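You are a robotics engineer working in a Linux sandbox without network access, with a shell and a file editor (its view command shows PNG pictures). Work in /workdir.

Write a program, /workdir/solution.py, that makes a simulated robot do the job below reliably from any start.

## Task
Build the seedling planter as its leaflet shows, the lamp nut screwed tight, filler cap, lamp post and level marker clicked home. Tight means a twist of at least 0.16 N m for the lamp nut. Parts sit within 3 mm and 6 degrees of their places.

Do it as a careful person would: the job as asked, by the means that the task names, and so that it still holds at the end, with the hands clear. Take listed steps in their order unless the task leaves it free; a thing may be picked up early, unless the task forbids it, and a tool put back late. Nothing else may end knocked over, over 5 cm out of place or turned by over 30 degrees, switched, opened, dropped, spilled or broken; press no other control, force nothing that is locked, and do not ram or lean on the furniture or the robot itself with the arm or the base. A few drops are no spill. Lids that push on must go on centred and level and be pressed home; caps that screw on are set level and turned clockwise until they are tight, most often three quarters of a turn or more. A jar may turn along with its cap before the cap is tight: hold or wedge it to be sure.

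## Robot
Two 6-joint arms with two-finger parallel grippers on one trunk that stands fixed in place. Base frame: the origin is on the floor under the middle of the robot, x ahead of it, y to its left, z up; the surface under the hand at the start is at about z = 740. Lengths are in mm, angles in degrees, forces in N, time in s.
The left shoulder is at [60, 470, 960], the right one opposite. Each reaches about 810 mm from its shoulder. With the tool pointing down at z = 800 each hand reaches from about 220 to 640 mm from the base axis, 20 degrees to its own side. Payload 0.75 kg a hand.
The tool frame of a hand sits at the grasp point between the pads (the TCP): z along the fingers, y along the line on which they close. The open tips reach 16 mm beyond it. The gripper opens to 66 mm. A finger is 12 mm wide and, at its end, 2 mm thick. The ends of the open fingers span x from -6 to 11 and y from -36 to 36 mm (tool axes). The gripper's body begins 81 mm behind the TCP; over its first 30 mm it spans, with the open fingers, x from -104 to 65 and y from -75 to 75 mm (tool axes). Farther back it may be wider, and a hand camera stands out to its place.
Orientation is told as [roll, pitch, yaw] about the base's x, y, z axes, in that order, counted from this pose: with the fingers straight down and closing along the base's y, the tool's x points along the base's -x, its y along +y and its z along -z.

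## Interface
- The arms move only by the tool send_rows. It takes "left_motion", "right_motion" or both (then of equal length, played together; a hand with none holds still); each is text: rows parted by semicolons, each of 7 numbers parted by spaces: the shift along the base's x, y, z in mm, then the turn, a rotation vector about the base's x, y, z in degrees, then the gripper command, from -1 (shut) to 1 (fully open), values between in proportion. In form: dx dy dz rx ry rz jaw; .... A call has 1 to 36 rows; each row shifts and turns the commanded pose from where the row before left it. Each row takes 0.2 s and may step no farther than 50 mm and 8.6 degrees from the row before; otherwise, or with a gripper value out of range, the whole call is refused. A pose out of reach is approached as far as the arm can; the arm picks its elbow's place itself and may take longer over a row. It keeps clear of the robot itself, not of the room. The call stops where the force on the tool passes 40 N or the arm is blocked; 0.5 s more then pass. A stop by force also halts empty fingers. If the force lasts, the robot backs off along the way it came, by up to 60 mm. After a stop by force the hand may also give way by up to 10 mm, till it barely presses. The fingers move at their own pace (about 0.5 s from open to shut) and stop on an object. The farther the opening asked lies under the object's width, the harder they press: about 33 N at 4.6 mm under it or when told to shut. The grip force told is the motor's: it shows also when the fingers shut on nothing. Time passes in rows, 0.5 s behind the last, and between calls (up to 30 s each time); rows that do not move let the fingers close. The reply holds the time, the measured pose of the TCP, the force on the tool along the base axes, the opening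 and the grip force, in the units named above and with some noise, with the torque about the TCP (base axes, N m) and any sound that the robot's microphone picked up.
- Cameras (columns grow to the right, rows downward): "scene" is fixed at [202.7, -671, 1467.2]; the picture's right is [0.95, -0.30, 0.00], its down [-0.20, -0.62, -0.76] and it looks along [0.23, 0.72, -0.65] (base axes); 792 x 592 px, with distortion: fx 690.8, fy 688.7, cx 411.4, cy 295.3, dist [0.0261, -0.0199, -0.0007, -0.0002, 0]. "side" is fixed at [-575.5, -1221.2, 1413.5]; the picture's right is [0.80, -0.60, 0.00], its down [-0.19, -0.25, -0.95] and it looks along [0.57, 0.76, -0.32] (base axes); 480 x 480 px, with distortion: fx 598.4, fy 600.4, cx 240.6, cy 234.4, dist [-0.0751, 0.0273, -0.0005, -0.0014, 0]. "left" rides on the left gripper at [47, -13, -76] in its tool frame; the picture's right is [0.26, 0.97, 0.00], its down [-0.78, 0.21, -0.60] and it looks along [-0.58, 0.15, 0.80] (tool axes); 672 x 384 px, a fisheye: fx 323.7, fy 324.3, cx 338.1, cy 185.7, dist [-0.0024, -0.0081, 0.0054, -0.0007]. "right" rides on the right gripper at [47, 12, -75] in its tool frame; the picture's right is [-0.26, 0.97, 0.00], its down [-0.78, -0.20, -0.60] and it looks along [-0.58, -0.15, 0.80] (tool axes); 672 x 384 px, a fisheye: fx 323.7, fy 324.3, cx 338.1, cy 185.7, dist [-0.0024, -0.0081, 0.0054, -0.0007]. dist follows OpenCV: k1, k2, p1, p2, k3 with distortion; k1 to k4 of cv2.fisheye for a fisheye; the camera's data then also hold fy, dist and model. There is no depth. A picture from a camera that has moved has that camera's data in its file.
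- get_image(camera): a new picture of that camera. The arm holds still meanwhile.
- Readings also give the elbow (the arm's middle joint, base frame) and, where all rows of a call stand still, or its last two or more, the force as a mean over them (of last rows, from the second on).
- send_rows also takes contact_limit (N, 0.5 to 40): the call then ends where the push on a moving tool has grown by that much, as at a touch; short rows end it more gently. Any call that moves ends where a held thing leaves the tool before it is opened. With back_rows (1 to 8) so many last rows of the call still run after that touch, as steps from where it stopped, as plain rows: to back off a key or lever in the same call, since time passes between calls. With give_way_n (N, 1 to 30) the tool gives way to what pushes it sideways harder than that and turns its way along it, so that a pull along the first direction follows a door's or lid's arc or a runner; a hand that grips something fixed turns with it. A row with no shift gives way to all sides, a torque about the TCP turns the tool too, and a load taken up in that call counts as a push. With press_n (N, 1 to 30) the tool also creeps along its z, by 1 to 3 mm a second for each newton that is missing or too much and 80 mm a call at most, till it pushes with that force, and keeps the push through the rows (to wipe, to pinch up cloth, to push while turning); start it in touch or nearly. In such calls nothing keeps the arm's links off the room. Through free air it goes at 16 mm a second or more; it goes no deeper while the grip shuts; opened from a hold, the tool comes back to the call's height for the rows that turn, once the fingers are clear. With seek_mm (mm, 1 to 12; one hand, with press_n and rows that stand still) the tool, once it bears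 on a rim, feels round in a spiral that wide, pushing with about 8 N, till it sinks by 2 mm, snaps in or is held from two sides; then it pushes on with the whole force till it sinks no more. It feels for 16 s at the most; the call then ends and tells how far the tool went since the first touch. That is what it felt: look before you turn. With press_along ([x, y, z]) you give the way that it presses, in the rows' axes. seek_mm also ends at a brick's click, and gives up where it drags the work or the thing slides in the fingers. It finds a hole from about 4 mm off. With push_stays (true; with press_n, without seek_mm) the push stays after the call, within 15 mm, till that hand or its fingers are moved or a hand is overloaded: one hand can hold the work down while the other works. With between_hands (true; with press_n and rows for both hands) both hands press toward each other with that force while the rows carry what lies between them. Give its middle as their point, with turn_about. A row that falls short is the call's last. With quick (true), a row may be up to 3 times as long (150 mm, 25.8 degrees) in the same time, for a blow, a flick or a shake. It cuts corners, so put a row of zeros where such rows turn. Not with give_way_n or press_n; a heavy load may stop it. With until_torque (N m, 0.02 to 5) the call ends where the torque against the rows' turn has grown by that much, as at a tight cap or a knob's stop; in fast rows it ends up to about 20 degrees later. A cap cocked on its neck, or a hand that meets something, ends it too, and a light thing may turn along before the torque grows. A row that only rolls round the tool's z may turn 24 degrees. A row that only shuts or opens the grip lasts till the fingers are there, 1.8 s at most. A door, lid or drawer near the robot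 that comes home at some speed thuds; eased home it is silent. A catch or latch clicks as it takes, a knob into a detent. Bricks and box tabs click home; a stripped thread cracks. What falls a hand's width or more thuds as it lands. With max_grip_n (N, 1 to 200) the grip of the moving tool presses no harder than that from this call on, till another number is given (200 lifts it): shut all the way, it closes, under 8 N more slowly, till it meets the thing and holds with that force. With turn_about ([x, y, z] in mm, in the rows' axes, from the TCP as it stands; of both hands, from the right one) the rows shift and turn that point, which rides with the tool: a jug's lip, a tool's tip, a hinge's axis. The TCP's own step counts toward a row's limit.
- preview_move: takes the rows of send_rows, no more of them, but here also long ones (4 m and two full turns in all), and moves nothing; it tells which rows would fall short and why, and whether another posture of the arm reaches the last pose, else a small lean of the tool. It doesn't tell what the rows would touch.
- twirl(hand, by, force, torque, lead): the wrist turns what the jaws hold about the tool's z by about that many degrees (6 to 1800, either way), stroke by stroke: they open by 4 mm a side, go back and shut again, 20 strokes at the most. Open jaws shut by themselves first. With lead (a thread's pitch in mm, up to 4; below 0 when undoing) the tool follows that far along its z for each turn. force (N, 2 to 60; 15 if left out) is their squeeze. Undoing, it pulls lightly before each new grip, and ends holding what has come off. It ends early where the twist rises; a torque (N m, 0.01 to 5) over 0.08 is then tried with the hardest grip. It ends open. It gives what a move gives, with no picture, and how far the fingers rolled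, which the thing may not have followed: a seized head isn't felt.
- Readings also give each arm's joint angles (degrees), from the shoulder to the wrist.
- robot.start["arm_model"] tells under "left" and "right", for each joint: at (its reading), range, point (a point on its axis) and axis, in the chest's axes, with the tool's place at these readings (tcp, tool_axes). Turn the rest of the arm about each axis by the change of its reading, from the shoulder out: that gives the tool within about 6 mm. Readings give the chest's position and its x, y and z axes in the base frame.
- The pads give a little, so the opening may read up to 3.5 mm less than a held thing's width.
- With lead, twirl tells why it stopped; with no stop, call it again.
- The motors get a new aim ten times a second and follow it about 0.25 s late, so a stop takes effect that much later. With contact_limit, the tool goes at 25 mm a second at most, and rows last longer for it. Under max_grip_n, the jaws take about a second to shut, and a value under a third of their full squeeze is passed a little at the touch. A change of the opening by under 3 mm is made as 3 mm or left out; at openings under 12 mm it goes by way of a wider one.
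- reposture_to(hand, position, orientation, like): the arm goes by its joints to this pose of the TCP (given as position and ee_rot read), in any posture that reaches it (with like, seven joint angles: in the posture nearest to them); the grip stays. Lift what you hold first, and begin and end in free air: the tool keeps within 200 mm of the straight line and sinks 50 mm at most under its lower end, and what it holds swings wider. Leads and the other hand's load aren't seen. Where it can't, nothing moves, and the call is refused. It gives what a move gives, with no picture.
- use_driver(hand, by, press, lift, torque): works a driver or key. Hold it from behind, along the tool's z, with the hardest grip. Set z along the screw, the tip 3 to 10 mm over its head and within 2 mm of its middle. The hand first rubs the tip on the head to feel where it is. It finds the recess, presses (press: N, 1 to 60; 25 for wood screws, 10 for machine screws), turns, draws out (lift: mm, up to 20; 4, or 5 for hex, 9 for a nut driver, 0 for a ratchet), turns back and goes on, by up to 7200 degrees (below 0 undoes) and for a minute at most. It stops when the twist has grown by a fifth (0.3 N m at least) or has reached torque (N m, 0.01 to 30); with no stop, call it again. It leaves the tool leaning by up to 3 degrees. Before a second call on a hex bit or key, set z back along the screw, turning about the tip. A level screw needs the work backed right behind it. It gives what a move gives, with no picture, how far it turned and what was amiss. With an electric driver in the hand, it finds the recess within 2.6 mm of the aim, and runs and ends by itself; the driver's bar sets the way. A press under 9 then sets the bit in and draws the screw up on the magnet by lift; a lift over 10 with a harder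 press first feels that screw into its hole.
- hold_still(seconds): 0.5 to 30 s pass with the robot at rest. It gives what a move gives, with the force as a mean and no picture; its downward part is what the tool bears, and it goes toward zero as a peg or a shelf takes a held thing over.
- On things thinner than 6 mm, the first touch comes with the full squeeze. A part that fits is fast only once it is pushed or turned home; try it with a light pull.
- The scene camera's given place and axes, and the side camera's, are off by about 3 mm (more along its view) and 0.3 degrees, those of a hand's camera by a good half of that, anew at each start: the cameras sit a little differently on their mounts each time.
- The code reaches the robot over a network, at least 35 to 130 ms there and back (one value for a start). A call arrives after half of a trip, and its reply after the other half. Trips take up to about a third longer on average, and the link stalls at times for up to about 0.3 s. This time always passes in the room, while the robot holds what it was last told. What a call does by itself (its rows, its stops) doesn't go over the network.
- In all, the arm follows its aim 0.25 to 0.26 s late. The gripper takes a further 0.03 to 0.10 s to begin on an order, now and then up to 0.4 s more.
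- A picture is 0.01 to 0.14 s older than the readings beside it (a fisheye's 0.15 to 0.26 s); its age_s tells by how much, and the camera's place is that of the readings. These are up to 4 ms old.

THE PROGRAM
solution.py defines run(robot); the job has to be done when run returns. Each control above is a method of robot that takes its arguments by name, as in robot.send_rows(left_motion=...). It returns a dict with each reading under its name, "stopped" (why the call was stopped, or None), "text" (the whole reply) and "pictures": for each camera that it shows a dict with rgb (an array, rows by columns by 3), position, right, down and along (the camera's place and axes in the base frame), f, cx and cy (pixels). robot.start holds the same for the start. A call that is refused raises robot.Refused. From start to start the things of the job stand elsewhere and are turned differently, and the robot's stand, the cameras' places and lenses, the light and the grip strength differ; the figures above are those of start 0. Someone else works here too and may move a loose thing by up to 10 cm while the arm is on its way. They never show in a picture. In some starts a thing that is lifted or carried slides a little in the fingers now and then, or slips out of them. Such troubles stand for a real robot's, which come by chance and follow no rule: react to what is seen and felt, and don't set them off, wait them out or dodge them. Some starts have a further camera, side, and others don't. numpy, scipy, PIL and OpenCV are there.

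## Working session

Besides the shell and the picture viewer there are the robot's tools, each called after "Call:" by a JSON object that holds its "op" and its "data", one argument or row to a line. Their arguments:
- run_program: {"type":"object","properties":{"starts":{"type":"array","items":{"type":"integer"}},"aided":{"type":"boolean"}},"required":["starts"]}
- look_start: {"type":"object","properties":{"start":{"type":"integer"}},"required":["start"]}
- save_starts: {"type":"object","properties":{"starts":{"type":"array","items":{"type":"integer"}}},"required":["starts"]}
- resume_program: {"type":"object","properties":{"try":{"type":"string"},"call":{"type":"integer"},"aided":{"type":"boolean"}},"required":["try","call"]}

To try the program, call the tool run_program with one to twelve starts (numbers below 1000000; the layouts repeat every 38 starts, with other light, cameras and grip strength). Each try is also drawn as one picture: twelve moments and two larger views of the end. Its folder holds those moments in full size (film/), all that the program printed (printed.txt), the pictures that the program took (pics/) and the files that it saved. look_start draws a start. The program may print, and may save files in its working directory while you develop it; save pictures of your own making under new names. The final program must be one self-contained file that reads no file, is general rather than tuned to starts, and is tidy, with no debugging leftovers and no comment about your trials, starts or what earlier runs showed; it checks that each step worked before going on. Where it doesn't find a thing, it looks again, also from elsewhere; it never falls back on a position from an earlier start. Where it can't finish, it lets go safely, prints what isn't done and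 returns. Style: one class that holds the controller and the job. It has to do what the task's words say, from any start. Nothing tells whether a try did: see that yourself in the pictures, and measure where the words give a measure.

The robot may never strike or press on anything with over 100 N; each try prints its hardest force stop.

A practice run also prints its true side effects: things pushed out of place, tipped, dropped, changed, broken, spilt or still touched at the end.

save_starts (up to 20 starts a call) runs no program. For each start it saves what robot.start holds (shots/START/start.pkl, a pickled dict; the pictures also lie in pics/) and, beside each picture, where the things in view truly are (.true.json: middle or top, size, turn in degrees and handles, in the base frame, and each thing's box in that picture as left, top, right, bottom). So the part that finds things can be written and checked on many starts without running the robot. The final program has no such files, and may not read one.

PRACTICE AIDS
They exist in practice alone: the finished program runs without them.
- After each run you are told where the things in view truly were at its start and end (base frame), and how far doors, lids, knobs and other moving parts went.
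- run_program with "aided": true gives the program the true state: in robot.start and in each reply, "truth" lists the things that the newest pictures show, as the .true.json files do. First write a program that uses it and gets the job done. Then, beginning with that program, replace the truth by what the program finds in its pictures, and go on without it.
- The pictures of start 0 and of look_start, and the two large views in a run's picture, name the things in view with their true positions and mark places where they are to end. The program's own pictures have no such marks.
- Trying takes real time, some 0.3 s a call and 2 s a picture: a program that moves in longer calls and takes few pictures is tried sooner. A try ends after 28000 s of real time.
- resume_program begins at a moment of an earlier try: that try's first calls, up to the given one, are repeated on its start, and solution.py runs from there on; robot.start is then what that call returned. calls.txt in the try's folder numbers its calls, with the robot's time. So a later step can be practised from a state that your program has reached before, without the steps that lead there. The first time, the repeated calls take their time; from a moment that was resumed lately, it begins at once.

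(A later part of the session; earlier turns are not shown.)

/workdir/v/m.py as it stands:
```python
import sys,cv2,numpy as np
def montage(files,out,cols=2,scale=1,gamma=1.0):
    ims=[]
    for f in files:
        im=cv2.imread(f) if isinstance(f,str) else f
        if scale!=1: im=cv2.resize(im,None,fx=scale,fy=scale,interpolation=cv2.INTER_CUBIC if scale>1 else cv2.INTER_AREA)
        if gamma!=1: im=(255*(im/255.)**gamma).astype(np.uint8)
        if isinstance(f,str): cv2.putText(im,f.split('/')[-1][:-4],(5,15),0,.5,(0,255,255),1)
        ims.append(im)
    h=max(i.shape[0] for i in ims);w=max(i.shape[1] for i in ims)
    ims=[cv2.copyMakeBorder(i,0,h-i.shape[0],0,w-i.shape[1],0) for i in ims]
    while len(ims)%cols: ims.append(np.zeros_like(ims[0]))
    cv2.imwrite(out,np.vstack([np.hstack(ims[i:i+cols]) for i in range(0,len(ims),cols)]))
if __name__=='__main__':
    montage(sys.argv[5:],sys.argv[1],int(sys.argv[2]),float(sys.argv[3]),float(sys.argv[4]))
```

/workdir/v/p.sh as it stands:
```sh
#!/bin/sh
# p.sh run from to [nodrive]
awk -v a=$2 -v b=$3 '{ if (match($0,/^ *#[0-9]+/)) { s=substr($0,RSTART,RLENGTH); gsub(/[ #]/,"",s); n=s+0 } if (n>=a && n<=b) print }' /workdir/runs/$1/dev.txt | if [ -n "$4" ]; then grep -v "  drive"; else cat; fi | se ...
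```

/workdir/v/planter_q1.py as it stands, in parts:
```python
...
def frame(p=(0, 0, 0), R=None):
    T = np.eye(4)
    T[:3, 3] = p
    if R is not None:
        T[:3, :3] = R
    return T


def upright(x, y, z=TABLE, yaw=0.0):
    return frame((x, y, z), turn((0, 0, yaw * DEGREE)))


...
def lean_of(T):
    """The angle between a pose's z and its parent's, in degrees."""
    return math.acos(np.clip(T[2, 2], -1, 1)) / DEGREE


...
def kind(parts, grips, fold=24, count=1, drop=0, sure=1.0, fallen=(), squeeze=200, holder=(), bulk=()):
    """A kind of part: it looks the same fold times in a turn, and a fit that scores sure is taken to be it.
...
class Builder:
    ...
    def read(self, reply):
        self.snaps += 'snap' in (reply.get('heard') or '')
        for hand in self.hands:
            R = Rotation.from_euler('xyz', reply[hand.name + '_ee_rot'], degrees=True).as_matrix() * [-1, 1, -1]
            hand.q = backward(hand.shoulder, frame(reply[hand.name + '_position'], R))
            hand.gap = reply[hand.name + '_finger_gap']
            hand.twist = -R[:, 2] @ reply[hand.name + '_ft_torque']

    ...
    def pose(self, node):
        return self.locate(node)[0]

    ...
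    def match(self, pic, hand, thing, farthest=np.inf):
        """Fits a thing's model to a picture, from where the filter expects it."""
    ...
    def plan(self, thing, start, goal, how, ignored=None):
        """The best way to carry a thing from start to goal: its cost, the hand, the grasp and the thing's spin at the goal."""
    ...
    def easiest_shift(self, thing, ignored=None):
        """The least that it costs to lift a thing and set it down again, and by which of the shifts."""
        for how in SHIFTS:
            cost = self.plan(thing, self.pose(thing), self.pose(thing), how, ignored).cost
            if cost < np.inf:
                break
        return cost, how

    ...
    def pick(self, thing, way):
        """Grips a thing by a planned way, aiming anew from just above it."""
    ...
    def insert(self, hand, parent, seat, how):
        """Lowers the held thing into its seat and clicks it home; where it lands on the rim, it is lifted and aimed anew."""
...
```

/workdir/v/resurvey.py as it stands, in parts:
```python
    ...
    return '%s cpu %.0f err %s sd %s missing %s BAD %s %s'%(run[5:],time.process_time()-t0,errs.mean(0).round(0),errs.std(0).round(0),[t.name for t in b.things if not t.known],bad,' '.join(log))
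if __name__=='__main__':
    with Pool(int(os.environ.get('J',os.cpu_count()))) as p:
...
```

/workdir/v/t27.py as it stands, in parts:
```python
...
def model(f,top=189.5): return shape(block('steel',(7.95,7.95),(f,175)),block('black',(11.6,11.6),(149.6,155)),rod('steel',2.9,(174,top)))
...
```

View /workdir/v/a.png

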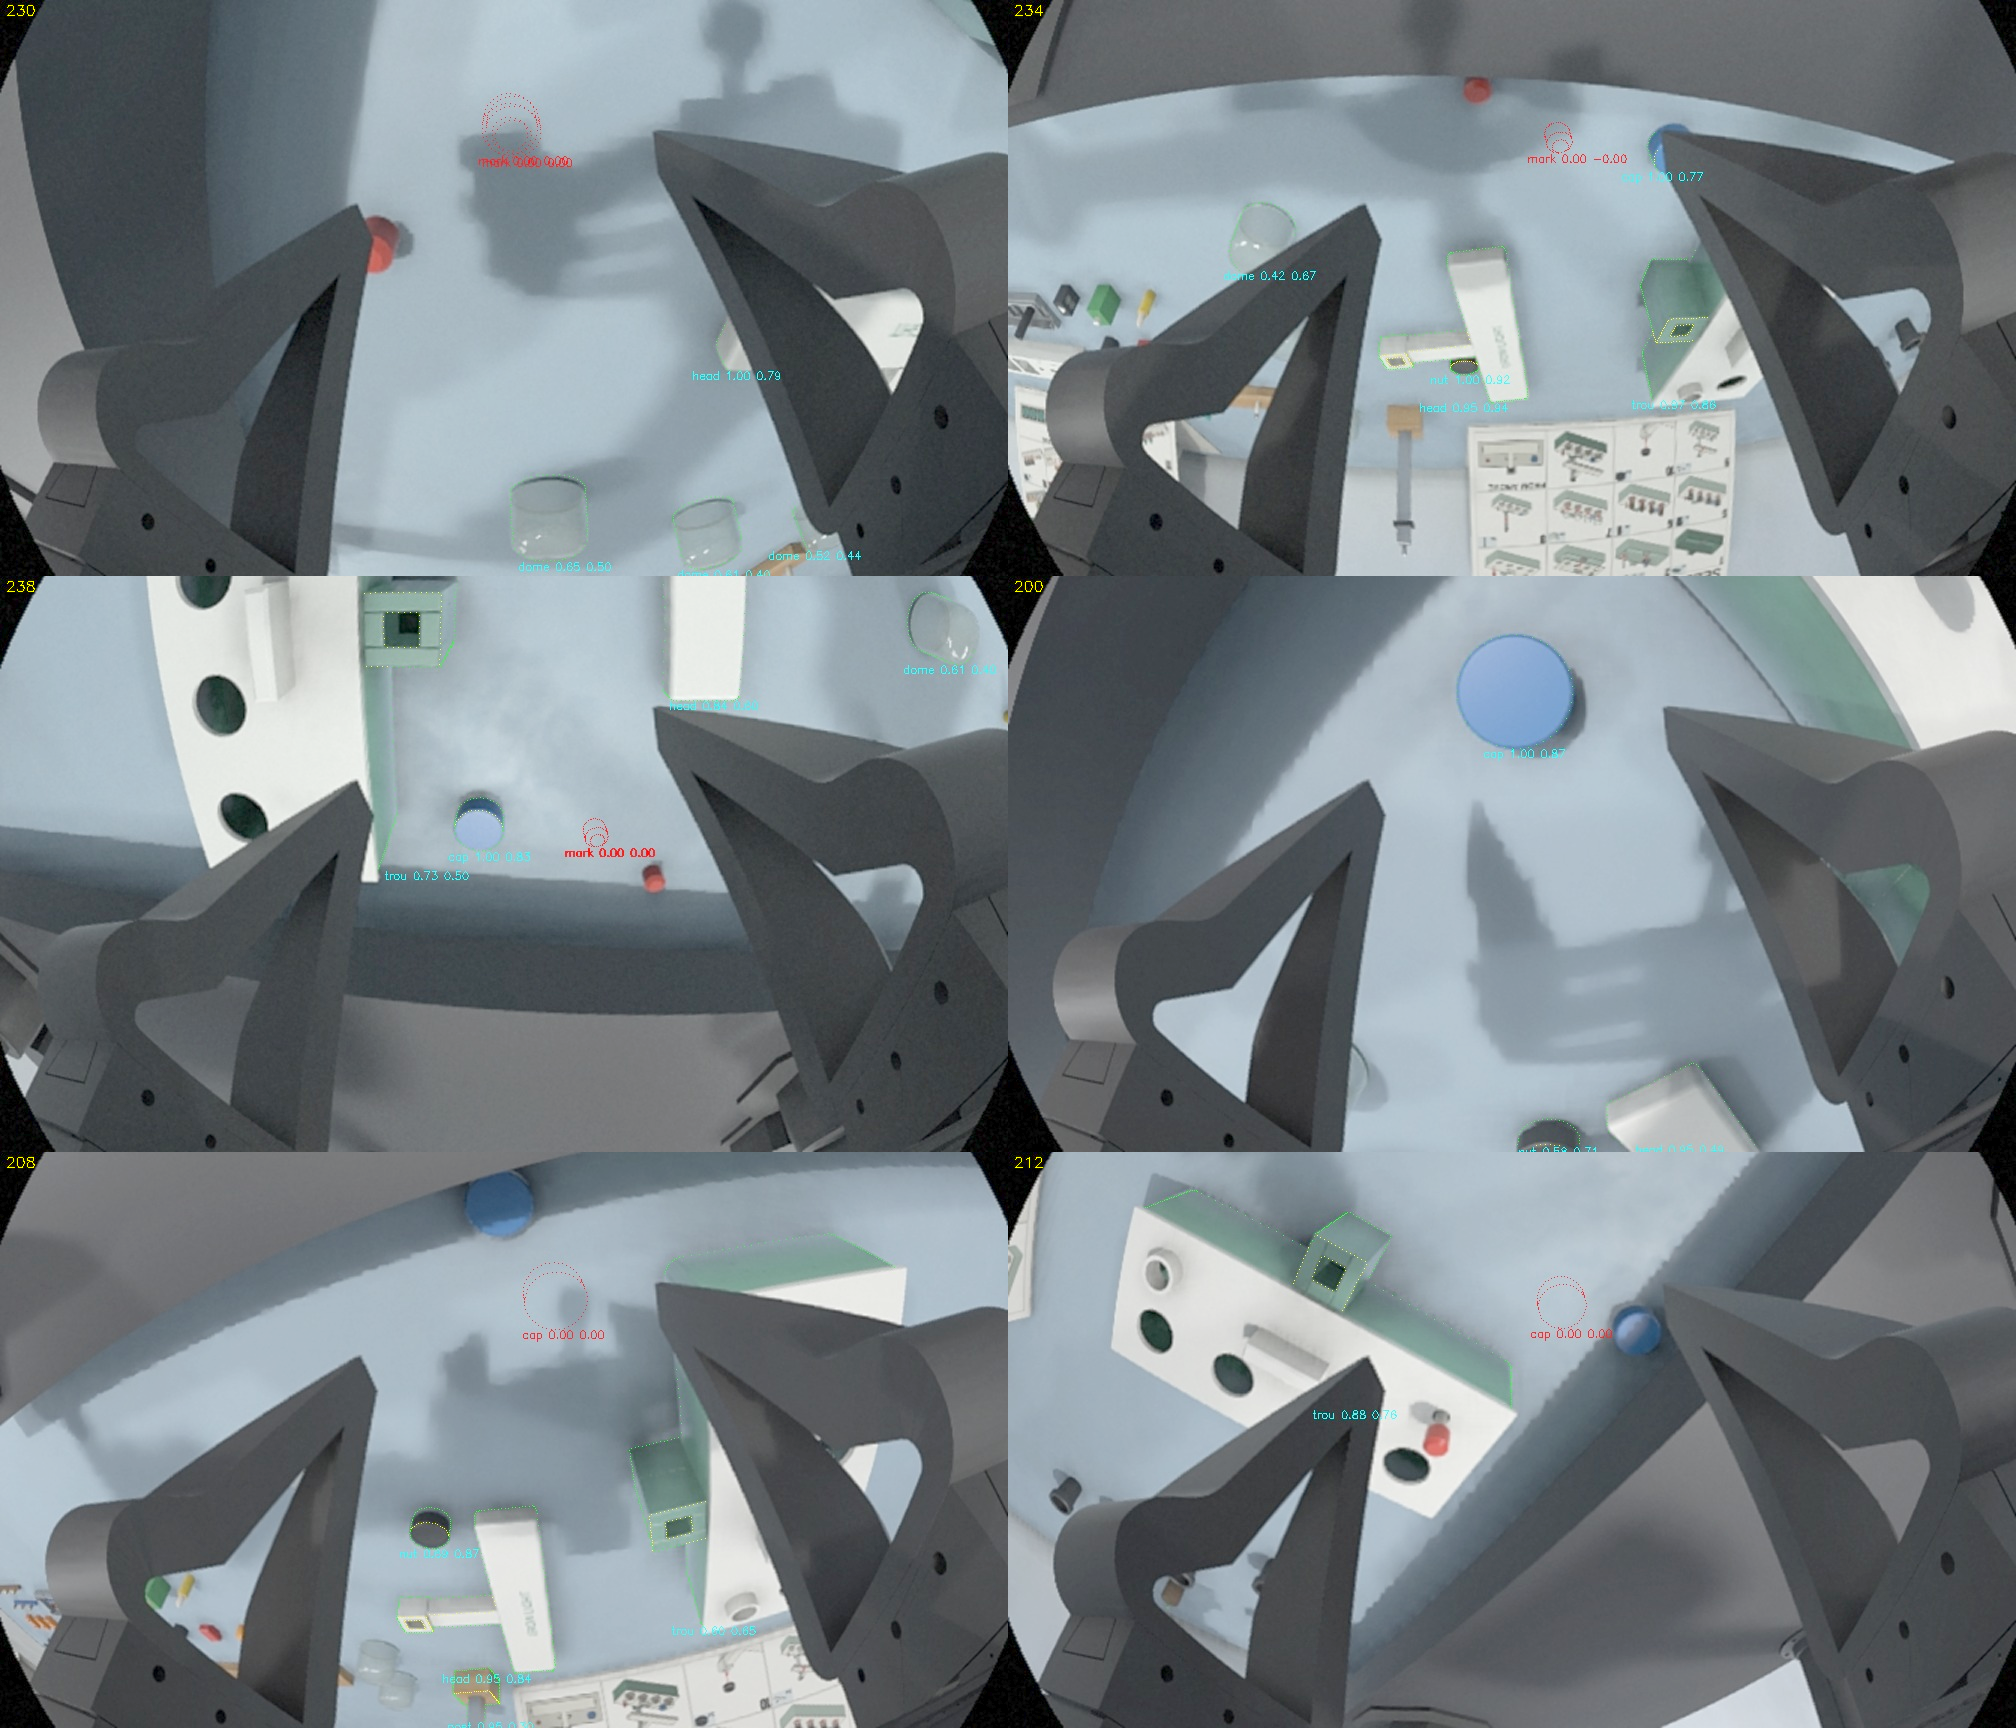

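View /workdir/v/b.png

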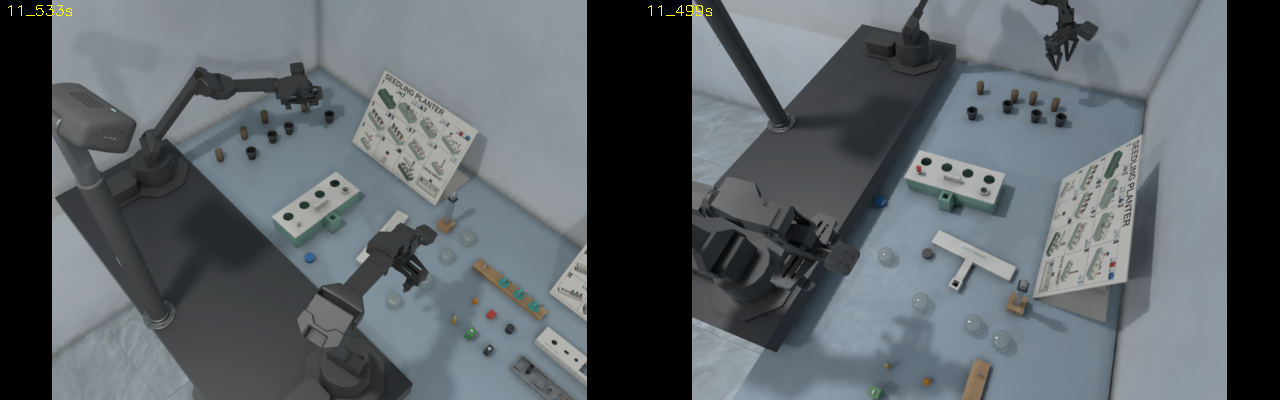

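```bash
cd /workdir && cat > v/t49.py <<'EOF'
import glob,re,sys,os
for d in sorted(glob.glob('/workdir/runs/0[3-9]*')):
    f=d+'/dev.txt' if os.path.exists(d+'/dev.txt') else d+'/printed.txt'
    if int(d.split('/')[-1][:3])<32: continue
    L=open(f).read().split('\n');pick=None
    for i,l in enumerate(L):
        m=re.search(r'PICK (\w+) \(([-\d.]+),([-\d.]+)',l)
        if m: pick=m.groups()
        m=re.match(r'Trouble: the (\w+) (is not where it was|has been moved|was missed)',l)
        if m and pick:
            nx=[re.search(r'PICK %s \(([-\d.]+),([-\d.]+)'%m.group(1),k) for k in L[i:]];nx=[k for k in nx if k]
            a=[float(v) for v in pick[1:]];b=[float(v) for v in nx[0].groups()] if nx else [0,0]
            print(d.split('/')[-1],m.group(1),m.group(2)[:10],pick[0],a,'->',b,'d=%.0f,%.0f'%(b[0]-a[0],b[1]-a[1]))
EOF
python v/t49.py; cat v/replay.py | head -40; ls shots/0; python - <<'EOF'
import json
print(open('/workdir/start0/pics/000_scene.json').read()[:600])
EOF
```

```text
032_start41 dome has been m dome [264.1, 158.0] -> [252.0, 151.3] d=-12,-7
032_start41 post was missed post [226.6, -296.6] -> [226.1, -297.4] d=-0,-1
033_start68 trough is not whe trough [550.2, 25.4] -> [470.5, 5.7] d=-80,-20
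034_start66 post is not whe post [261.1, -99.9] -> [251.7, -87.3] d=-9,13
035_start38 trough is not whe trough [512.4, 107.3] -> [588.8, 103.7] d=76,-4
035_start56 deck is not whe deck [537.3, 292.9] -> [452.9, 295.1] d=-84,2
036_start38 marker is not whe marker [423.5, 1.6] -> [453.3, -42.2] d=30,-44
036_start38 marker has been m marker [423.5, 1.6] -> [453.3, -42.2] d=30,-44
036_start42 marker was missed marker [467.6, -109.1] -> [0, 0] d=-468,109
036_start42 marker has been m marker [467.6, -109.1] -> [0, 0] d=-468,109
036_start44 deck is not whe deck [528.2, 302.7] -> [506.4, 256.7] d=-22,-46
036_start45 cap is not whe cap [380.7, -1.3] -> [448.9, 0.6] d=68,2
036_start45 cap has been m cap [380.7, -1.3] -> [448.9, 0.6] d=68,2
036_start45 cap has been m cap [448.9, 0.6] -> [380.2, -1.3] d=-69,-2
036_start45 cap is not whe cap [380.2, -1.3] -> [378.7, 0.1] d=-2,1
036_start45 cap has been m cap [380.2, -1.3] -> [378.7, 0.1] d=-2,1
036_start45 cap is not whe cap [378.7, 0.1] -> [0, 0] d=-379,-0
037_start45 trough is not whe trough [596.4, 52.7] -> [597.0, 54.6] d=1,2
037_start64 cap is not whe cap [409.4, 7.3] -> [437.3, 62.4] d=28,55
037_start64 cap has been m cap [409.4, 7.3] -> [437.3, 62.4] d=28,55
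037_start64 pot has been m pot [261.0, 141.4] -> [248.6, 139.3] d=-12,-2
037_start67 pot has been m pot [507.3, 429.1] -> [430.0, 420.3] d=-77,-9
038_start71 trough is not whe trough [539.0, 58.3] -> [480.0, 75.3] d=-59,17
038_start75 trough has been m trough [539.0, 57.4] -> [480.1, 23.6] d=-59,-34
038_start75 float is not whe float [261.4, 133.5] -> [267.8, 149.9] d=6,16
038_start77 pot has been m pot [261.6, 160.4] -> [264.9, 177.1] d=3,17
040_start101 cap was missed cap [262.8, -100.2] -> [0, 0] d=-263,100
040_start92 marker is not whe marker [262.0, -178.0] -> [0, 0] d=-262,178
040_start98 trough is not whe trough [404.0, 22.8] -> [362.2, 67.8] d=-42,45
"""offline re-look: usage run call... ; uses saved state before/after"""
import sys;sys.path.insert(0,'/workdir')
from devrun import *
import glob
from PIL import Image
class Fake:
    def __init__(s,run):
        s.run=run;s.log={l['n']:l for l in pickle.load(open(run+'/log.pkl','rb'))};s.n=0
        files=sorted([f for f in glob.glob(run+'/pics/*.png') if 'left' in f or 'right' in f],key=lambda f:int(os.path.basename(f).split('_')[0]))
        calls=[n for n in sorted(s.log) if s.log[n]['name']=='get_image' and s.log[n]['kw']['camera'] in('left','right')]
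        s.files=dict(zip(calls,files[-len(calls):]))
    def get_image(s,camera):
        l=s.log[s.n];p=dict(l['pic'][camera]);assert camera in s.files[s.n]
        p['rgb']=np.array(Image.open(s.files[s.n]).convert('RGB'));return {'pictures':{camera:p}}
def restore(run,n,fake=None):
    c=load('%s/ov/%03d.pkl'%(run,n));b=Dev.__new__(Dev);b.__dict__.update(c['state']);b.robot=fake or Fake(run);b.robot.n=n
    for t in b.things: t.__dict__.setdefault('sightings',1);t.__dict__.setdefault('hints',[])
    h=[h for h in b.hands if h.name==c['h']][0];b.photograph(h)
    return b,h
def zoom(pic,uv,size=360,gain=1.5,extra=None,pad=.65):
    c=(uv.min(0)+uv.max(0))/2;h=np.ptp(uv,axis=0).max()*pad;k=size/2/h
    im=cv2.warpAffine((255*np.clip(pic.rgb[:,:,::-1]/255*gain,0,1)**.8).astype(np.uint8),np.array([[k,0,size/2-k*c[0]],[0,k,size/2-k*c[1]]]),(size,size),flags=cv2.INTER_CUBIC)
    for u in (uv-c)*k+size/2: cv2.circle(im,(int(round(u[0])),int(round(u[1]))),1,(0,0,255),-1)
    if extra is not None:
        for u in (extra-c)*k+size/2: cv2.circle(im,(int(round(u[0])),int(round(u[1]))),1,(0,255,0),-1)
    return im
pics
start.pkl
{"position": [202.7, -671.0, 1467.2], "right": [0.954, -0.2999, 0.0], "down": [-0.1952, -0.6211, -0.759], "along": [0.2276, 0.7241, -0.6511], "f": 690.8, "cx": 411.4, "cy": 295.3, "fy": 688.7, "dist": [0.0261, -0.0199, -0.0007, -0.0002, 0], "model": "radial", "age_s": 0.079}
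```

```bash
cd /workdir && cat > v/t50.py <<'EOF'
"""can small parts be picked right by the stand?"""
import sys;sys.path.insert(0,'/workdir')
from v.dry import *
def go(a):
    name,gap=a
    b=Dry(3,False);tr=b.the('trough');b.put(tr,None,WORKPLACES[0],[0]*6)
    b.put(b.the('deck'),tr,frame((0,0,56)),[0]*6)
    for t in b.things:
        if t.name in('pump','float','cap','marker','nut') and t.name!=name: t.base=None
    t=b.the(name);r=t.model.hi[0];out=[]
    for y in(-420,-340,-260,-180,-120,-60,0,60,140,220,300,380,460):
        b.put(t,None,upright(183+r+gap,y)@t.kind.parked,[0]*6,t.kind.parked)
        c,how=b.easiest_shift(t);w=b.plan(t,b.pose(t),b.pose(t),how)
        out.append('%4.0f/%-3.0f'%(c,(180-lean_of(w.grasp)) if c<np.inf else 0))
    return '%-7s gap %2d '%(name,gap)+' '.join(out)
if __name__=='__main__':
    import multiprocessing as mp
    for r in mp.Pool(2).imap(go,[(n,g) for n in('marker','cap','nut','pump','float','pot','plug','dome','post') for g in(5,15,30)]): print(r,flush=True)
EOF
OMP_NUM_THREADS=1 python v/t50.py
```

```text
marker  gap  5    1/30     1/30     1/30     1/30     1/30   inf/0    inf/0    inf/0      3/38     1/30     1/30     1/30     2/38 
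marker  gap 15    1/30     1/30     1/20     1/20     1/20     5/45     6/10     6/10     2/30     1/20     1/20     1/30     1/30 
marker  gap 30    0/20     1/20     0/10     0/10     0/10     8/45   inf/0    inf/0      1/10     0/10     0/10     1/20     0/20 
cap     gap  5    1/30     1/30     1/20     1/20     1/20     7/48   inf/0    inf/0      3/30     1/20     1/20     1/30     1/30 
cap     gap 15    1/20     1/10     0/10     0/10     0/10     7/48   inf/0    inf/0      1/10     0/10     0/10     1/20     1/20 
cap     gap 30    0/20     0/20     0/10     0/0      0/0      6/0    inf/0    inf/0      0/0      0/10     0/10     0/20     0/20 
nut     gap  5    1/30     1/30     1/20     1/20     1/20     8/48   inf/0    inf/0      2/30     1/20     1/20     1/30     1/30 
nut     gap 15    1/30     1/10     0/10     0/10     0/10    16/55   inf/0    inf/0      0/10     0/10     0/10     1/30     1/30 
nut     gap 30    0/20     0/20     0/10     0/0      0/0      6/45   inf/0    inf/0      0/0      0/10     0/10     0/20     0/20 
pump    gap  5    1/20     2/20     2/20     2/20     2/20     2/10     2/10     2/10     2/20     2/20     2/20     1/20     1/20 
pump    gap 15    1/20     1/10     1/10     1/10     1/10     2/10     2/10     2/10     1/10     1/10     1/10     1/20     1/20 
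pump    gap 30    1/10     1/10     1/10     1/0      1/0      2/10     4/10     4/10     1/0      1/0      1/10     1/10     1/10 
float   gap  5    0/20     1/20     1/20     1/20     1/20     1/20     1/20     1/20     1/20     1/20     1/20     0/20     0/20 
float   gap 15    0/10     0/10     0/10     0/10     0/10     0/10     0/10     0/10     0/10     0/10     0/10     0/10     0/10 
float   gap 30    0/10     0/10     0/10     0/0      0/0      0/10     1/0      1/0      0/0      0/0      0/10     0/10     0/10 
pot     gap  5    0/10     0/10     0/10     0/10     0/10     0/10     0/10     0/10     0/10     0/10     0/10     0/10     0/10 
pot     gap 15    0/10     0/10     0/10     0/0      0/0      0/0      0/0      0/0      0/0      0/0      0/10     0/10     0/10 
pot     gap 30    0/10     0/10     0/0      0/0      0/0      0/10     1/10     1/10     0/0      0/0      0/10     0/10     0/10 
plug    gap  5    0/10     0/10     0/10     0/10     0/10     0/10     0/10     0/10     0/10     0/10     0/10     0/10     0/10 
plug    gap 15    0/10     0/10     0/0      0/0      0/0      0/0      0/0      0/0      0/0      0/0      0/10     0/10     0/10 
plug    gap 30    0/10     0/10     0/0      0/0      0/0      0/0      0/0      0/0      0/0      0/0      0/10     0/10     0/10 
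dome    gap  5    0/10     0/10     0/10     0/10     0/10     1/10     1/10     1/10     1/10     0/10     0/10     0/10     0/10 
dome    gap 15    0/10     0/10     0/10     0/10     0/10     1/0      1/0      1/0      0/10     0/10     0/10     0/10     0/10 
dome    gap 30    0/10     0/10     0/10     0/0      0/0      2/10     6/10     2/0      0/0      0/0      0/10     0/10     0/10 
post    gap  5    0/0      0/0      0/0      0/0      0/0      0/0      0/0      0/0      0/0      0/0      0/0      0/0      0/0  
post    gap 15    0/0      0/0      0/0      0/0      0/0      0/0      0/0      0/0      0/0      0/0      0/0      0/0      0/0  
post    gap 30    0/0      0/0      0/0      0/0      0/0      0/0      0/0      0/0      0/0      0/0      0/0      0/0      0/0  
```

```bash
cd /workdir && grep -n "Trouble\|CHECKPOINT fit_in \(pump\|float\|deck\|marker\)" runs/040_start95/dev.txt runs/040_start100/dev.txt | cut -c1-120; n=$(grep "CHECKPOINT fit_in deck" runs/040_start100/dev.txt | sed 's/#\([0-9]*\).*/\1/'); W=200 v/p.sh 040_start100 $n $((n+50)) 1
```

```text
runs/040_start95/dev.txt:175:#161 CHECKPOINT fit_in pump t=318 real 510
runs/040_start95/dev.txt:217:Trouble: the pump does not sit in its place.
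runs/040_start95/dev.txt:243:#215 CHECKPOINT fit_in float t=408 real 687
runs/040_start95/dev.txt:273:#240 CHECKPOINT fit_in deck t=452 real 763
runs/040_start95/dev.txt:276:Trouble: the left hand was held up.
runs/040_start95/dev.txt:308:Trouble: the deck does not sit in its place.
runs/040_start95/dev.txt:337:#292 CHECKPOINT fit_in marker t=539 real 920
runs/040_start100/dev.txt:123:#113 CHECKPOINT fit_in pump t=196 real 344
runs/040_start100/dev.txt:146:#131 CHECKPOINT fit_in float t=226 real 399
runs/040_start100/dev.txt:168:#148 CHECKPOINT fit_in deck t=257 real 453
runs/040_start100/dev.txt:192:Trouble: the deck does not sit in its place.
runs/040_start100/dev.txt:219:#188 CHECKPOINT fit_in marker t=328 real 580
#148 look l float[0.84/0.12/90] d=[0.1 1. 0.6 -0.1 -0. 0.] trough[0.88/0.98/99] d=[0.1 0.1 0. -0. -0. 0.]
#148 miss float [0. 0.9 0.5 -0.1 -0. 0.]
#148 CHECKPOINT fit_in deck t=257 real 453
#148 PICK deck (611.0,291.0,739.6 y-0.0 l0.1) left cost 0.4 tilt 0 [-16. 59. -41. -2. 71. -17.]
#150 look l deck[0.93/0.94/161] d=[-0.2 0.4 -0.1 -0. 0. -0.1]
#153 grip 0 gap 11.4 F 25.1
#155 look l deck[1.00/0.84/59] d=[0.1 0. 0.1 -0.4 -0. -0.]
#157 look l deck[] d=[0.2 0.5 -0.1 0. 0. -0.] trough[0.87/0.93/23] d=[-0.1 -0.5 -0. -0. -0. 0.]
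#160 look l deck[] d=[0. -0.1 -0.2 -0. -0. -0.] trough[0.92/0.60/48] d=[-0.2 -0.3 0. 0. 0. -0.]
#160 miss deck [2.1 -1.3 17.8 -0.2 -0.3 0.]
#161 miss deck [0. -0.9 1.6 -0.1 0.2 0.1]
#162 grip 21 gap 20.7 F 0.1
#164 look l deck[1.00/0.99/76] d=[-0.3 -2.1 1.6 -3.1 -0.1 -0.2] trough[0.63/0.48/75] d=[-0.1 -0.3 0.1 -0. 0. 0.1]
#164 miss deck [-0.3 -1.8 1.5 -3.1 -0.1 -0.3]
#166 look l deck[1.00/0.95/164] d=[-0.2 -1.7 1.8 -2.9 0.2 0.1] !trough[0.45/0.26/116] d=[0. -0.3 0.1 -0. -0. -0.]
#166 miss deck [-0.2 -1.3 1.7 -2.9 0.2 0.1]
Trouble: the deck does not sit in its place.
#166 PICK deck (389.7,20.7,797.9 y-180.0 l2.9) right cost 0.1 tilt 3 [54. 52. -39. 3. 75. -124.]
#169 look r deck[1.00/0.98/185] d=[-0.2 -0. 0.4 -0.1 -0.1 -0.]
#176 grip 0 gap 11.4 F 25.6
#178 look r deck[0.95/0.54/88] d=[-0. -0.3 0.4 -0.3 -0.1 -0.1]
#180 look r deck[] d=[-0. -0.2 0.3 -0. -0. 0.1] trough[0.84/0.67/51] d=[0.1 0.1 -0. 0. 0. -0.]
#184 look r deck[] d=[-0.1 0.3 -0.1 0. -0. -0.] trough[0.94/0.57/50] d=[-0.2 -0.2 0. 0. -0. 0.]
#184 miss deck [0.3 1.4 19. 0.4 -0.2 -0.1]
#185 miss deck [-0.3 0.3 -0.9 0.2 0.1 -0.]
#186 grip 21 gap 21.4 F 0.1
#188 look r deck[1.00/0.97/119] d=[-0.1 -0.1 -0.4 0.1 0. -0.1] trough[0.87/0.63/46] d=[0.1 -0. 0. 0. 0. 0.1]
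#188 miss deck [-0.2 -0.1 -0.4 0. 0. -0.2]
#188 CHECKPOINT fit_in marker t=328 real 580
#188 PICK marker (262.0,240.9,740.0 y0.2 l0.0) left cost 0.1 tilt 0 [-48. 20. 40. -2. 28. -5.]
#191 look l marker[1.00/0.88/48] d=[0.3 -0.1 0. -0. 0. -0.]
#195 grip 0 gap 15.0 F 25.0
#197 look l marker[0.86/0.54/22] d=[-0.7 0.2 0.1 1.5 1.7 -0.1]
```

```bash
cd /workdir && W=190 v/p.sh 040_start95 161 292 | grep -v "drive . [0-9]* mv.*tcp \[[-0-9. ]*\] $" | cut -c1-190 | sed 's/mv \[[^]]*\] err \[[^]]*\]//'
```

```text
#161 look r trough[0.79/0.76/187] d=[-0.6 -0.6 -0.1 0. -0. 0.4]
#161 CHECKPOINT fit_in pump t=318 real 510
#161 PICK pump (263.8,158.7,740.1 y94.1 l0.1) left cost 0.6 tilt 10 [-52. 29. 20. -11. 46. -49.]
#164 look l pump[0.90/0.80/105] d=[0.1 -0.2 0. -0. 0. 0.1]
#169 grip 0 gap 33.0 F 29.6
 #170 send_rows STOP stopped in row 5 (left hand): the held thing left the tool; the commanded pose is now the measured one []
#170 drive l 3  tcp [0.8 -1.1 -0.6] C F[-1.0, -0.5, -0.7] gap 12.6
#171 look l pump[0.35/0.22/49] d=[-0.7 -2.5 -1.1 -0.5 0.1 -0.]
#173 look l !pump[0.10/-0.05/48] d=[0.1 0.3 0.6 -0. -0.1 0.] trough[0.74/0.60/194] d=[0.2 -0.4 -0. 0. 0. 0.1]
#179 drive l 12  tcp [3.5 -6.6 26.5] C F[-17.0, 18.4, 19.3] gap 12.6
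#180 look l pump[0.42/0.20/50] d=[0.3 -1.2 0.4 -1.5 -0.2 0.2] trough[0.78/0.69/221] d=[-0. -0.1 0. 0. 0. 0.1]
#180 miss pump [-2.5 4.7 22.6 -0.1 0.7 0.2]
#182 look l !pump[0.14/-0.05/50] d=[0.1 -0.1 -0.3 -0. 0. 0.] trough[0.72/0.58/188] d=[-0. 0.1 0. -0. 0. -0.]
#188 drive l 12  tcp [5.6 0. 5.2] C F[-14.5, 17.5, 22.4] gap 12.6
#189 look l !pump[0.13/-0.01/45] d=[0.1 -0. 0.1 0. 0. 0.] trough[0.89/0.77/167] d=[-0.3 -0.1 0. -0. 0. -0.]
#189 miss pump [-3.6 -2.7 0.9 -0.6 -0.1 0.4]
#190 drive l 4  tcp [4.5 0.6 6.4] C F[12.8, -14.7, 6.1] gap 12.6
#190 miss pump [-3.4 -2.7 1.2 -0.5 0.1 0.3]
#191 grip 43 gap 42.5 F 0.1
#192 drive l 5  tcp [0.1 9.9 -17.6] C F[-2.5, 1.8, -7.8] gap 42.5
#193 look l pump[0.36/0.32/95] d=[-1.4 -1. -0.1 0.7 -0.2 0.4] trough[0.84/0.64/156] d=[0.1 0.2 -0. -0. 0. 0.1]
#193 miss pump [-1.4 -1.1 -0.1 0.7 -0.2 0.4]
#195 look l pump[0.36/0.19/66] d=[-0.5 0.2 0.4 0.4 -0.7 -0.1] trough[0.98/0.96/117] d=[0. -0.1 -0. 0. -0. -0.1]
#195 miss pump [-0.6 0.2 0.4 0.4 -0.7 0.1]
Trouble: the pump does not sit in its place.
#195 PICK pump (443.4,-9.8,746.2 y-180.0 l0.8) left cost 0.6 tilt 20 [-46. 56. -33. -18. 53. -128.]
#197 look l pump[0.72/0.67/86] d=[-3.4 -1.7 4. -1. 2.3 0.5]
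#199 look l pump[0.65/0.70/77] d=[-0.4 0.1 0.2 0.1 0. 0.1]
#204 grip 0 gap 33.0 F 29.0
#205 drive l 5  tcp [-0.4 1.3 -1.2] C F[-0.9, 2.1, -8.0] gap 33.0
#206 look l pump[0.82/0.64/82] d=[-0. 1.9 1.5 1.2 -0.5 0.6]
#208 look l pump[] d=[0. 0.1 0. -0. 0. -0.] trough[0.97/0.70/108] d=[-0. -0.1 -0. -0. -0. 0.]
#210 drive l 12  tcp [2. -2. 3.] C F[-0.7, -0.2, 15.8] gap 33.0
#211 look l pump[0.80/0.52/75] d=[0.1 -0.1 1.4 1.1 -0.2 -0.1] trough[0.68/0.44/94] d=[-0. 0. -0. -0. 0. -0.]
#211 miss pump [0. -0.9 -0.1 0.8 -0.2 0.]
#212 drive l 4  tcp [2.2 -1.6 5.] C F[-5.6, 8.0, 17.0] gap 33.0
#212 miss pump [-0.8 -0.4 -0.2 -0.1 -0.1 0.1]
 #213 send_rows ["left hand out of reach, approached as far as the arm can: row 1 (row 1: the arm can't take that pose from this posture; short by 0.0 mm and 3.0 degrees)"]
#213 grip 43 gap 42.8 F 0.1
#214 drive l 5  tcp [-7.1 7.8 -23.2] C F[14.1, -15.8, -5.4] gap 42.8
#215 look l pump[0.84/0.85/91] d=[0. -1.4 0.3 -0.2 0.3 1.2] trough[1.00/0.80/128] d=[0.3 -0.5 0. -0. 0. 0.1]
#215 miss pump [-0.2 -0.8 0.2 -0.2 0.3 1.1]
#215 CHECKPOINT fit_in float t=408 real 687
#215 PICK float (263.3,-340.0,740.0 y-0.2 l0.0) right cost 0.1 tilt 0 [33. 8. 53. 0. 28. -58.]
#218 look r float[0.88/0.85/94] d=[0.2 0.2 0.1 0. 0. -0.]
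#225 grip 0 gap 6.8 F 29.2
#226 drive r 3  tcp [2. -0.3 -0.2] C F[-2.1, -1.2, -10.4] gap 6.8
#227 look r float[0.98/0.84/43] d=[0.1 -0. 0.7 0.9 -0. 0.]
#229 look r float[] d=[0.4 -0.3 -0.6 -0. 0.1 0.1] trough[0.67/0.73/238] d=[0.7 -0.2 0. 0. 0. 0.1]
#235 drive r 12  tcp [1. 2.3 2.] C F[10.9, 20.3, -4.8] gap 6.8
#236 look r float[] d=[-0. 0.1 0.1 0. -0. 0.] trough[0.65/0.63/193] d=[-0. 0.1 0. 0. -0. -0.]
#236 miss float [-0.2 0.3 3.4 -0.2 0.2 0.2]
#237 drive r 4  tcp [-0.3 2. 4.8] C F[2.1, 5.2, 13.4] gap 6.8
#237 miss float [-1. 0.2 1.3 -0.4 -0. 0.2]
#238 grip 17 gap 16.7 F 0.1
#239 drive r 5  tcp [0.6 -0.9 -0.4] C F[-0.8, -3.6, -7.8] gap 16.7
#240 look r float[1.00/0.68/75] d=[-0.1 0.9 0.2 -0.1 0. 0.1] trough[0.65/0.75/264] d=[0.1 -0. -0. 0. -0. 0.1]
#240 miss float [-0.1 0.8 0.2 -0.1 0. -0.]
#240 CHECKPOINT fit_in deck t=452 real 763
#240 PICK deck (531.1,268.0,739.8 y2.3 l0.1) left cost 0.4 tilt 10 [-20. 52. -25. -4. 72. -22.]
Trouble: the left hand was held up.
#242 PICK deck (531.1,268.0,739.8 y2.3 l0.1) left cost 0.4 tilt 10 [-20. 52. -25. -4. 72. -22.]
#244 look l deck[0.94/0.92/158] d=[-0.1 0.7 -0.1 -0. 0. 0.1]
#251 grip 0 gap 11.6 F 28.6
#252 drive l 3  tcp [1.8 -1.3 -2.9] C F[8.5, -3.2, -8.5] gap 11.6
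#253 look l deck[1.00/0.89/57] d=[0.3 -0.1 -0.2 -0.3 0. 0.2]
#255 look l deck[] d=[-0.1 0.7 0.1 0.1 -0.1 -0.] trough[0.66/0.82/47] d=[-0.3 -0.4 -0. -0. -0. 0.1]
#261 drive l 4  tcp [1.4 -2.5 -0.2] C F[1.5, -4.4, 4.6] gap 11.6
#262 look l deck[0.61/0.26/49] d=[0.8 0.3 -2.3 -0. -1.9 -0.3] trough[0.66/0.55/38] d=[-0.1 -0.1 -0. -0. -0. -0.]
#262 miss deck [0.6 1.9 15.9 0.1 -1.9 -0.4]
#263 drive l 14  tcp [0.7 -5.6 6.5] C F[12.3, -19.4, -3.8] gap 11.6
#263 miss deck [0.1 4.9 1.8 0.9 0.6 -0.2]
#264 grip 21 gap 21.4 F 0.1
#265 drive l 5  tcp [0.5 -1.9 -2.3] C F[1.2, -0.3, -6.3] gap 21.4
#266 look l deck[1.00/0.99/81] d=[0.2 4.7 3. 3. -0.2 -0.4] trough[1.00/0.89/44] d=[-0.1 0.1 -0. -0. -0. -0.]
#266 miss deck [0.2 4.6 3.1 3. -0.2 -0.4]
#268 look l deck[1.00/0.87/227] d=[-0.1 3.3 2.2 2.8 0. -0.2] !trough[0.22/0.33/83] d=[-0.1 0.6 0.1 0. -0. 0.]
#268 miss deck [-0. 2.7 2.1 2.8 0.1 -0.2]
Trouble: the deck does not sit in its place.
#268 PICK deck (397.4,16.3,797.9 y-179.7 l2.9) left cost 0.1 tilt 10 [-57. 49. -33. 7. 65. -61.]
#270 look l deck[1.00/0.91/192] d=[0.3 0.9 0.1 0.1 -0. -0.1]
#277 grip 0 gap 11.6 F 29.2
#278 drive l 5  tcp [-2.3 1.1 -4.5] C F[1.6, -2.7, -7.3] gap 11.6
#279 look l deck[0.86/0.79/88] d=[0.1 0. -0. 0.2 -0.1 -0.1]
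#281 look l deck[] d=[0. 0.1 0.2 0. 0. -0.] trough[1.00/0.92/31] d=[0. -0.1 0. 0. 0. -0.]
#287 drive l 4  tcp [-0.1 -0.3 -0.3] C F[-1.8, 1.1, 2.3] gap 11.6
#288 look l deck[] d=[0. 0.1 0. 0. 0. 0.] trough[1.00/0.85/36] d=[0.2 -0.1 0. 0. 0. -0.1]
#288 miss deck [1.1 -0.6 18.4 -0.3 -0.3 0.1]
#289 drive l 14  tcp [1.3 -1.9 4.] C F[14.3, -19.8, -3.6] gap 11.6
#289 miss deck [-0.3 0.8 -0.5 0.1 0.1 0.]
#290 grip 21 gap 21.4 F 0.1
#291 drive l 5  tcp [-0.8 0.5 -0.1] C F[2.8, -2.9, -6.6] gap 21.4
#292 look l deck[1.00/0.84/120] d=[-0.3 0.8 -0.1 -0.1 0. 0.1] trough[0.95/0.86/40] d=[-0. 0. 0. 0. -0. -0.]
#292 miss deck [-0.3 0.8 -0.1 -0.1 0. 0.1]
#292 CHECKPOINT fit_in marker t=539 real 920
#292 PICK marker (340.8,160.9,740.5 y-0.0 l0.0) left cost 0.0 tilt 0 [-49. 33. 14. 0. 42. 70.]
```

```bash
cd /workdir && W=260 v/p.sh 040_start95 239 243; python v/m.py v/a.png 2 0.8 0.7 runs/040_start95/ov/171.jpg runs/040_start95/ov/173.jpg runs/040_start95/ov/180.jpg runs/040_start95/ov/193.jpg
```

```text
#239 drive r 5 mv [0.1 -3.9 -2. 0.2 5.8 -0.1] err [-0.02 0.28 -0.43 -0.21 0.64 -0.16] tcp [0.6 -0.9 -0.4] C F[-0.8, -3.6, -7.8] gap 16.7
#240 look r float[1.00/0.68/75] d=[-0.1 0.9 0.2 -0.1 0. 0.1] trough[0.65/0.75/264] d=[0.1 -0. -0. 0. -0. 0.1]
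#240 miss float [-0.1 0.8 0.2 -0.1 0. -0.]
#240 CHECKPOINT fit_in deck t=452 real 763
#240 PICK deck (531.1,268.0,739.8 y2.3 l0.1) left cost 0.4 tilt 10 [-20. 52. -25. -4. 72. -22.]
#241 drive r 17 mv [-52.1 -63.6 56.5 1.3 5.5 38.3] err [-0.67 -0.33 0.29 0.38 0.02 -0.81] tcp [-1.3 -1.8 -0.1] 
Trouble: the left hand was held up.
#242 PICK deck (531.1,268.0,739.8 y2.3 l0.1) left cost 0.4 tilt 10 [-20. 52. -25. -4. 72. -22.]
#243 drive l 4 mv [0. -3.4 -1.7 0.2 3.8 -0.3] err [-0.04 1.45 2.22 -0.02 -3.85 0.19] tcp [-2.4 0.6 -24.7] 
```

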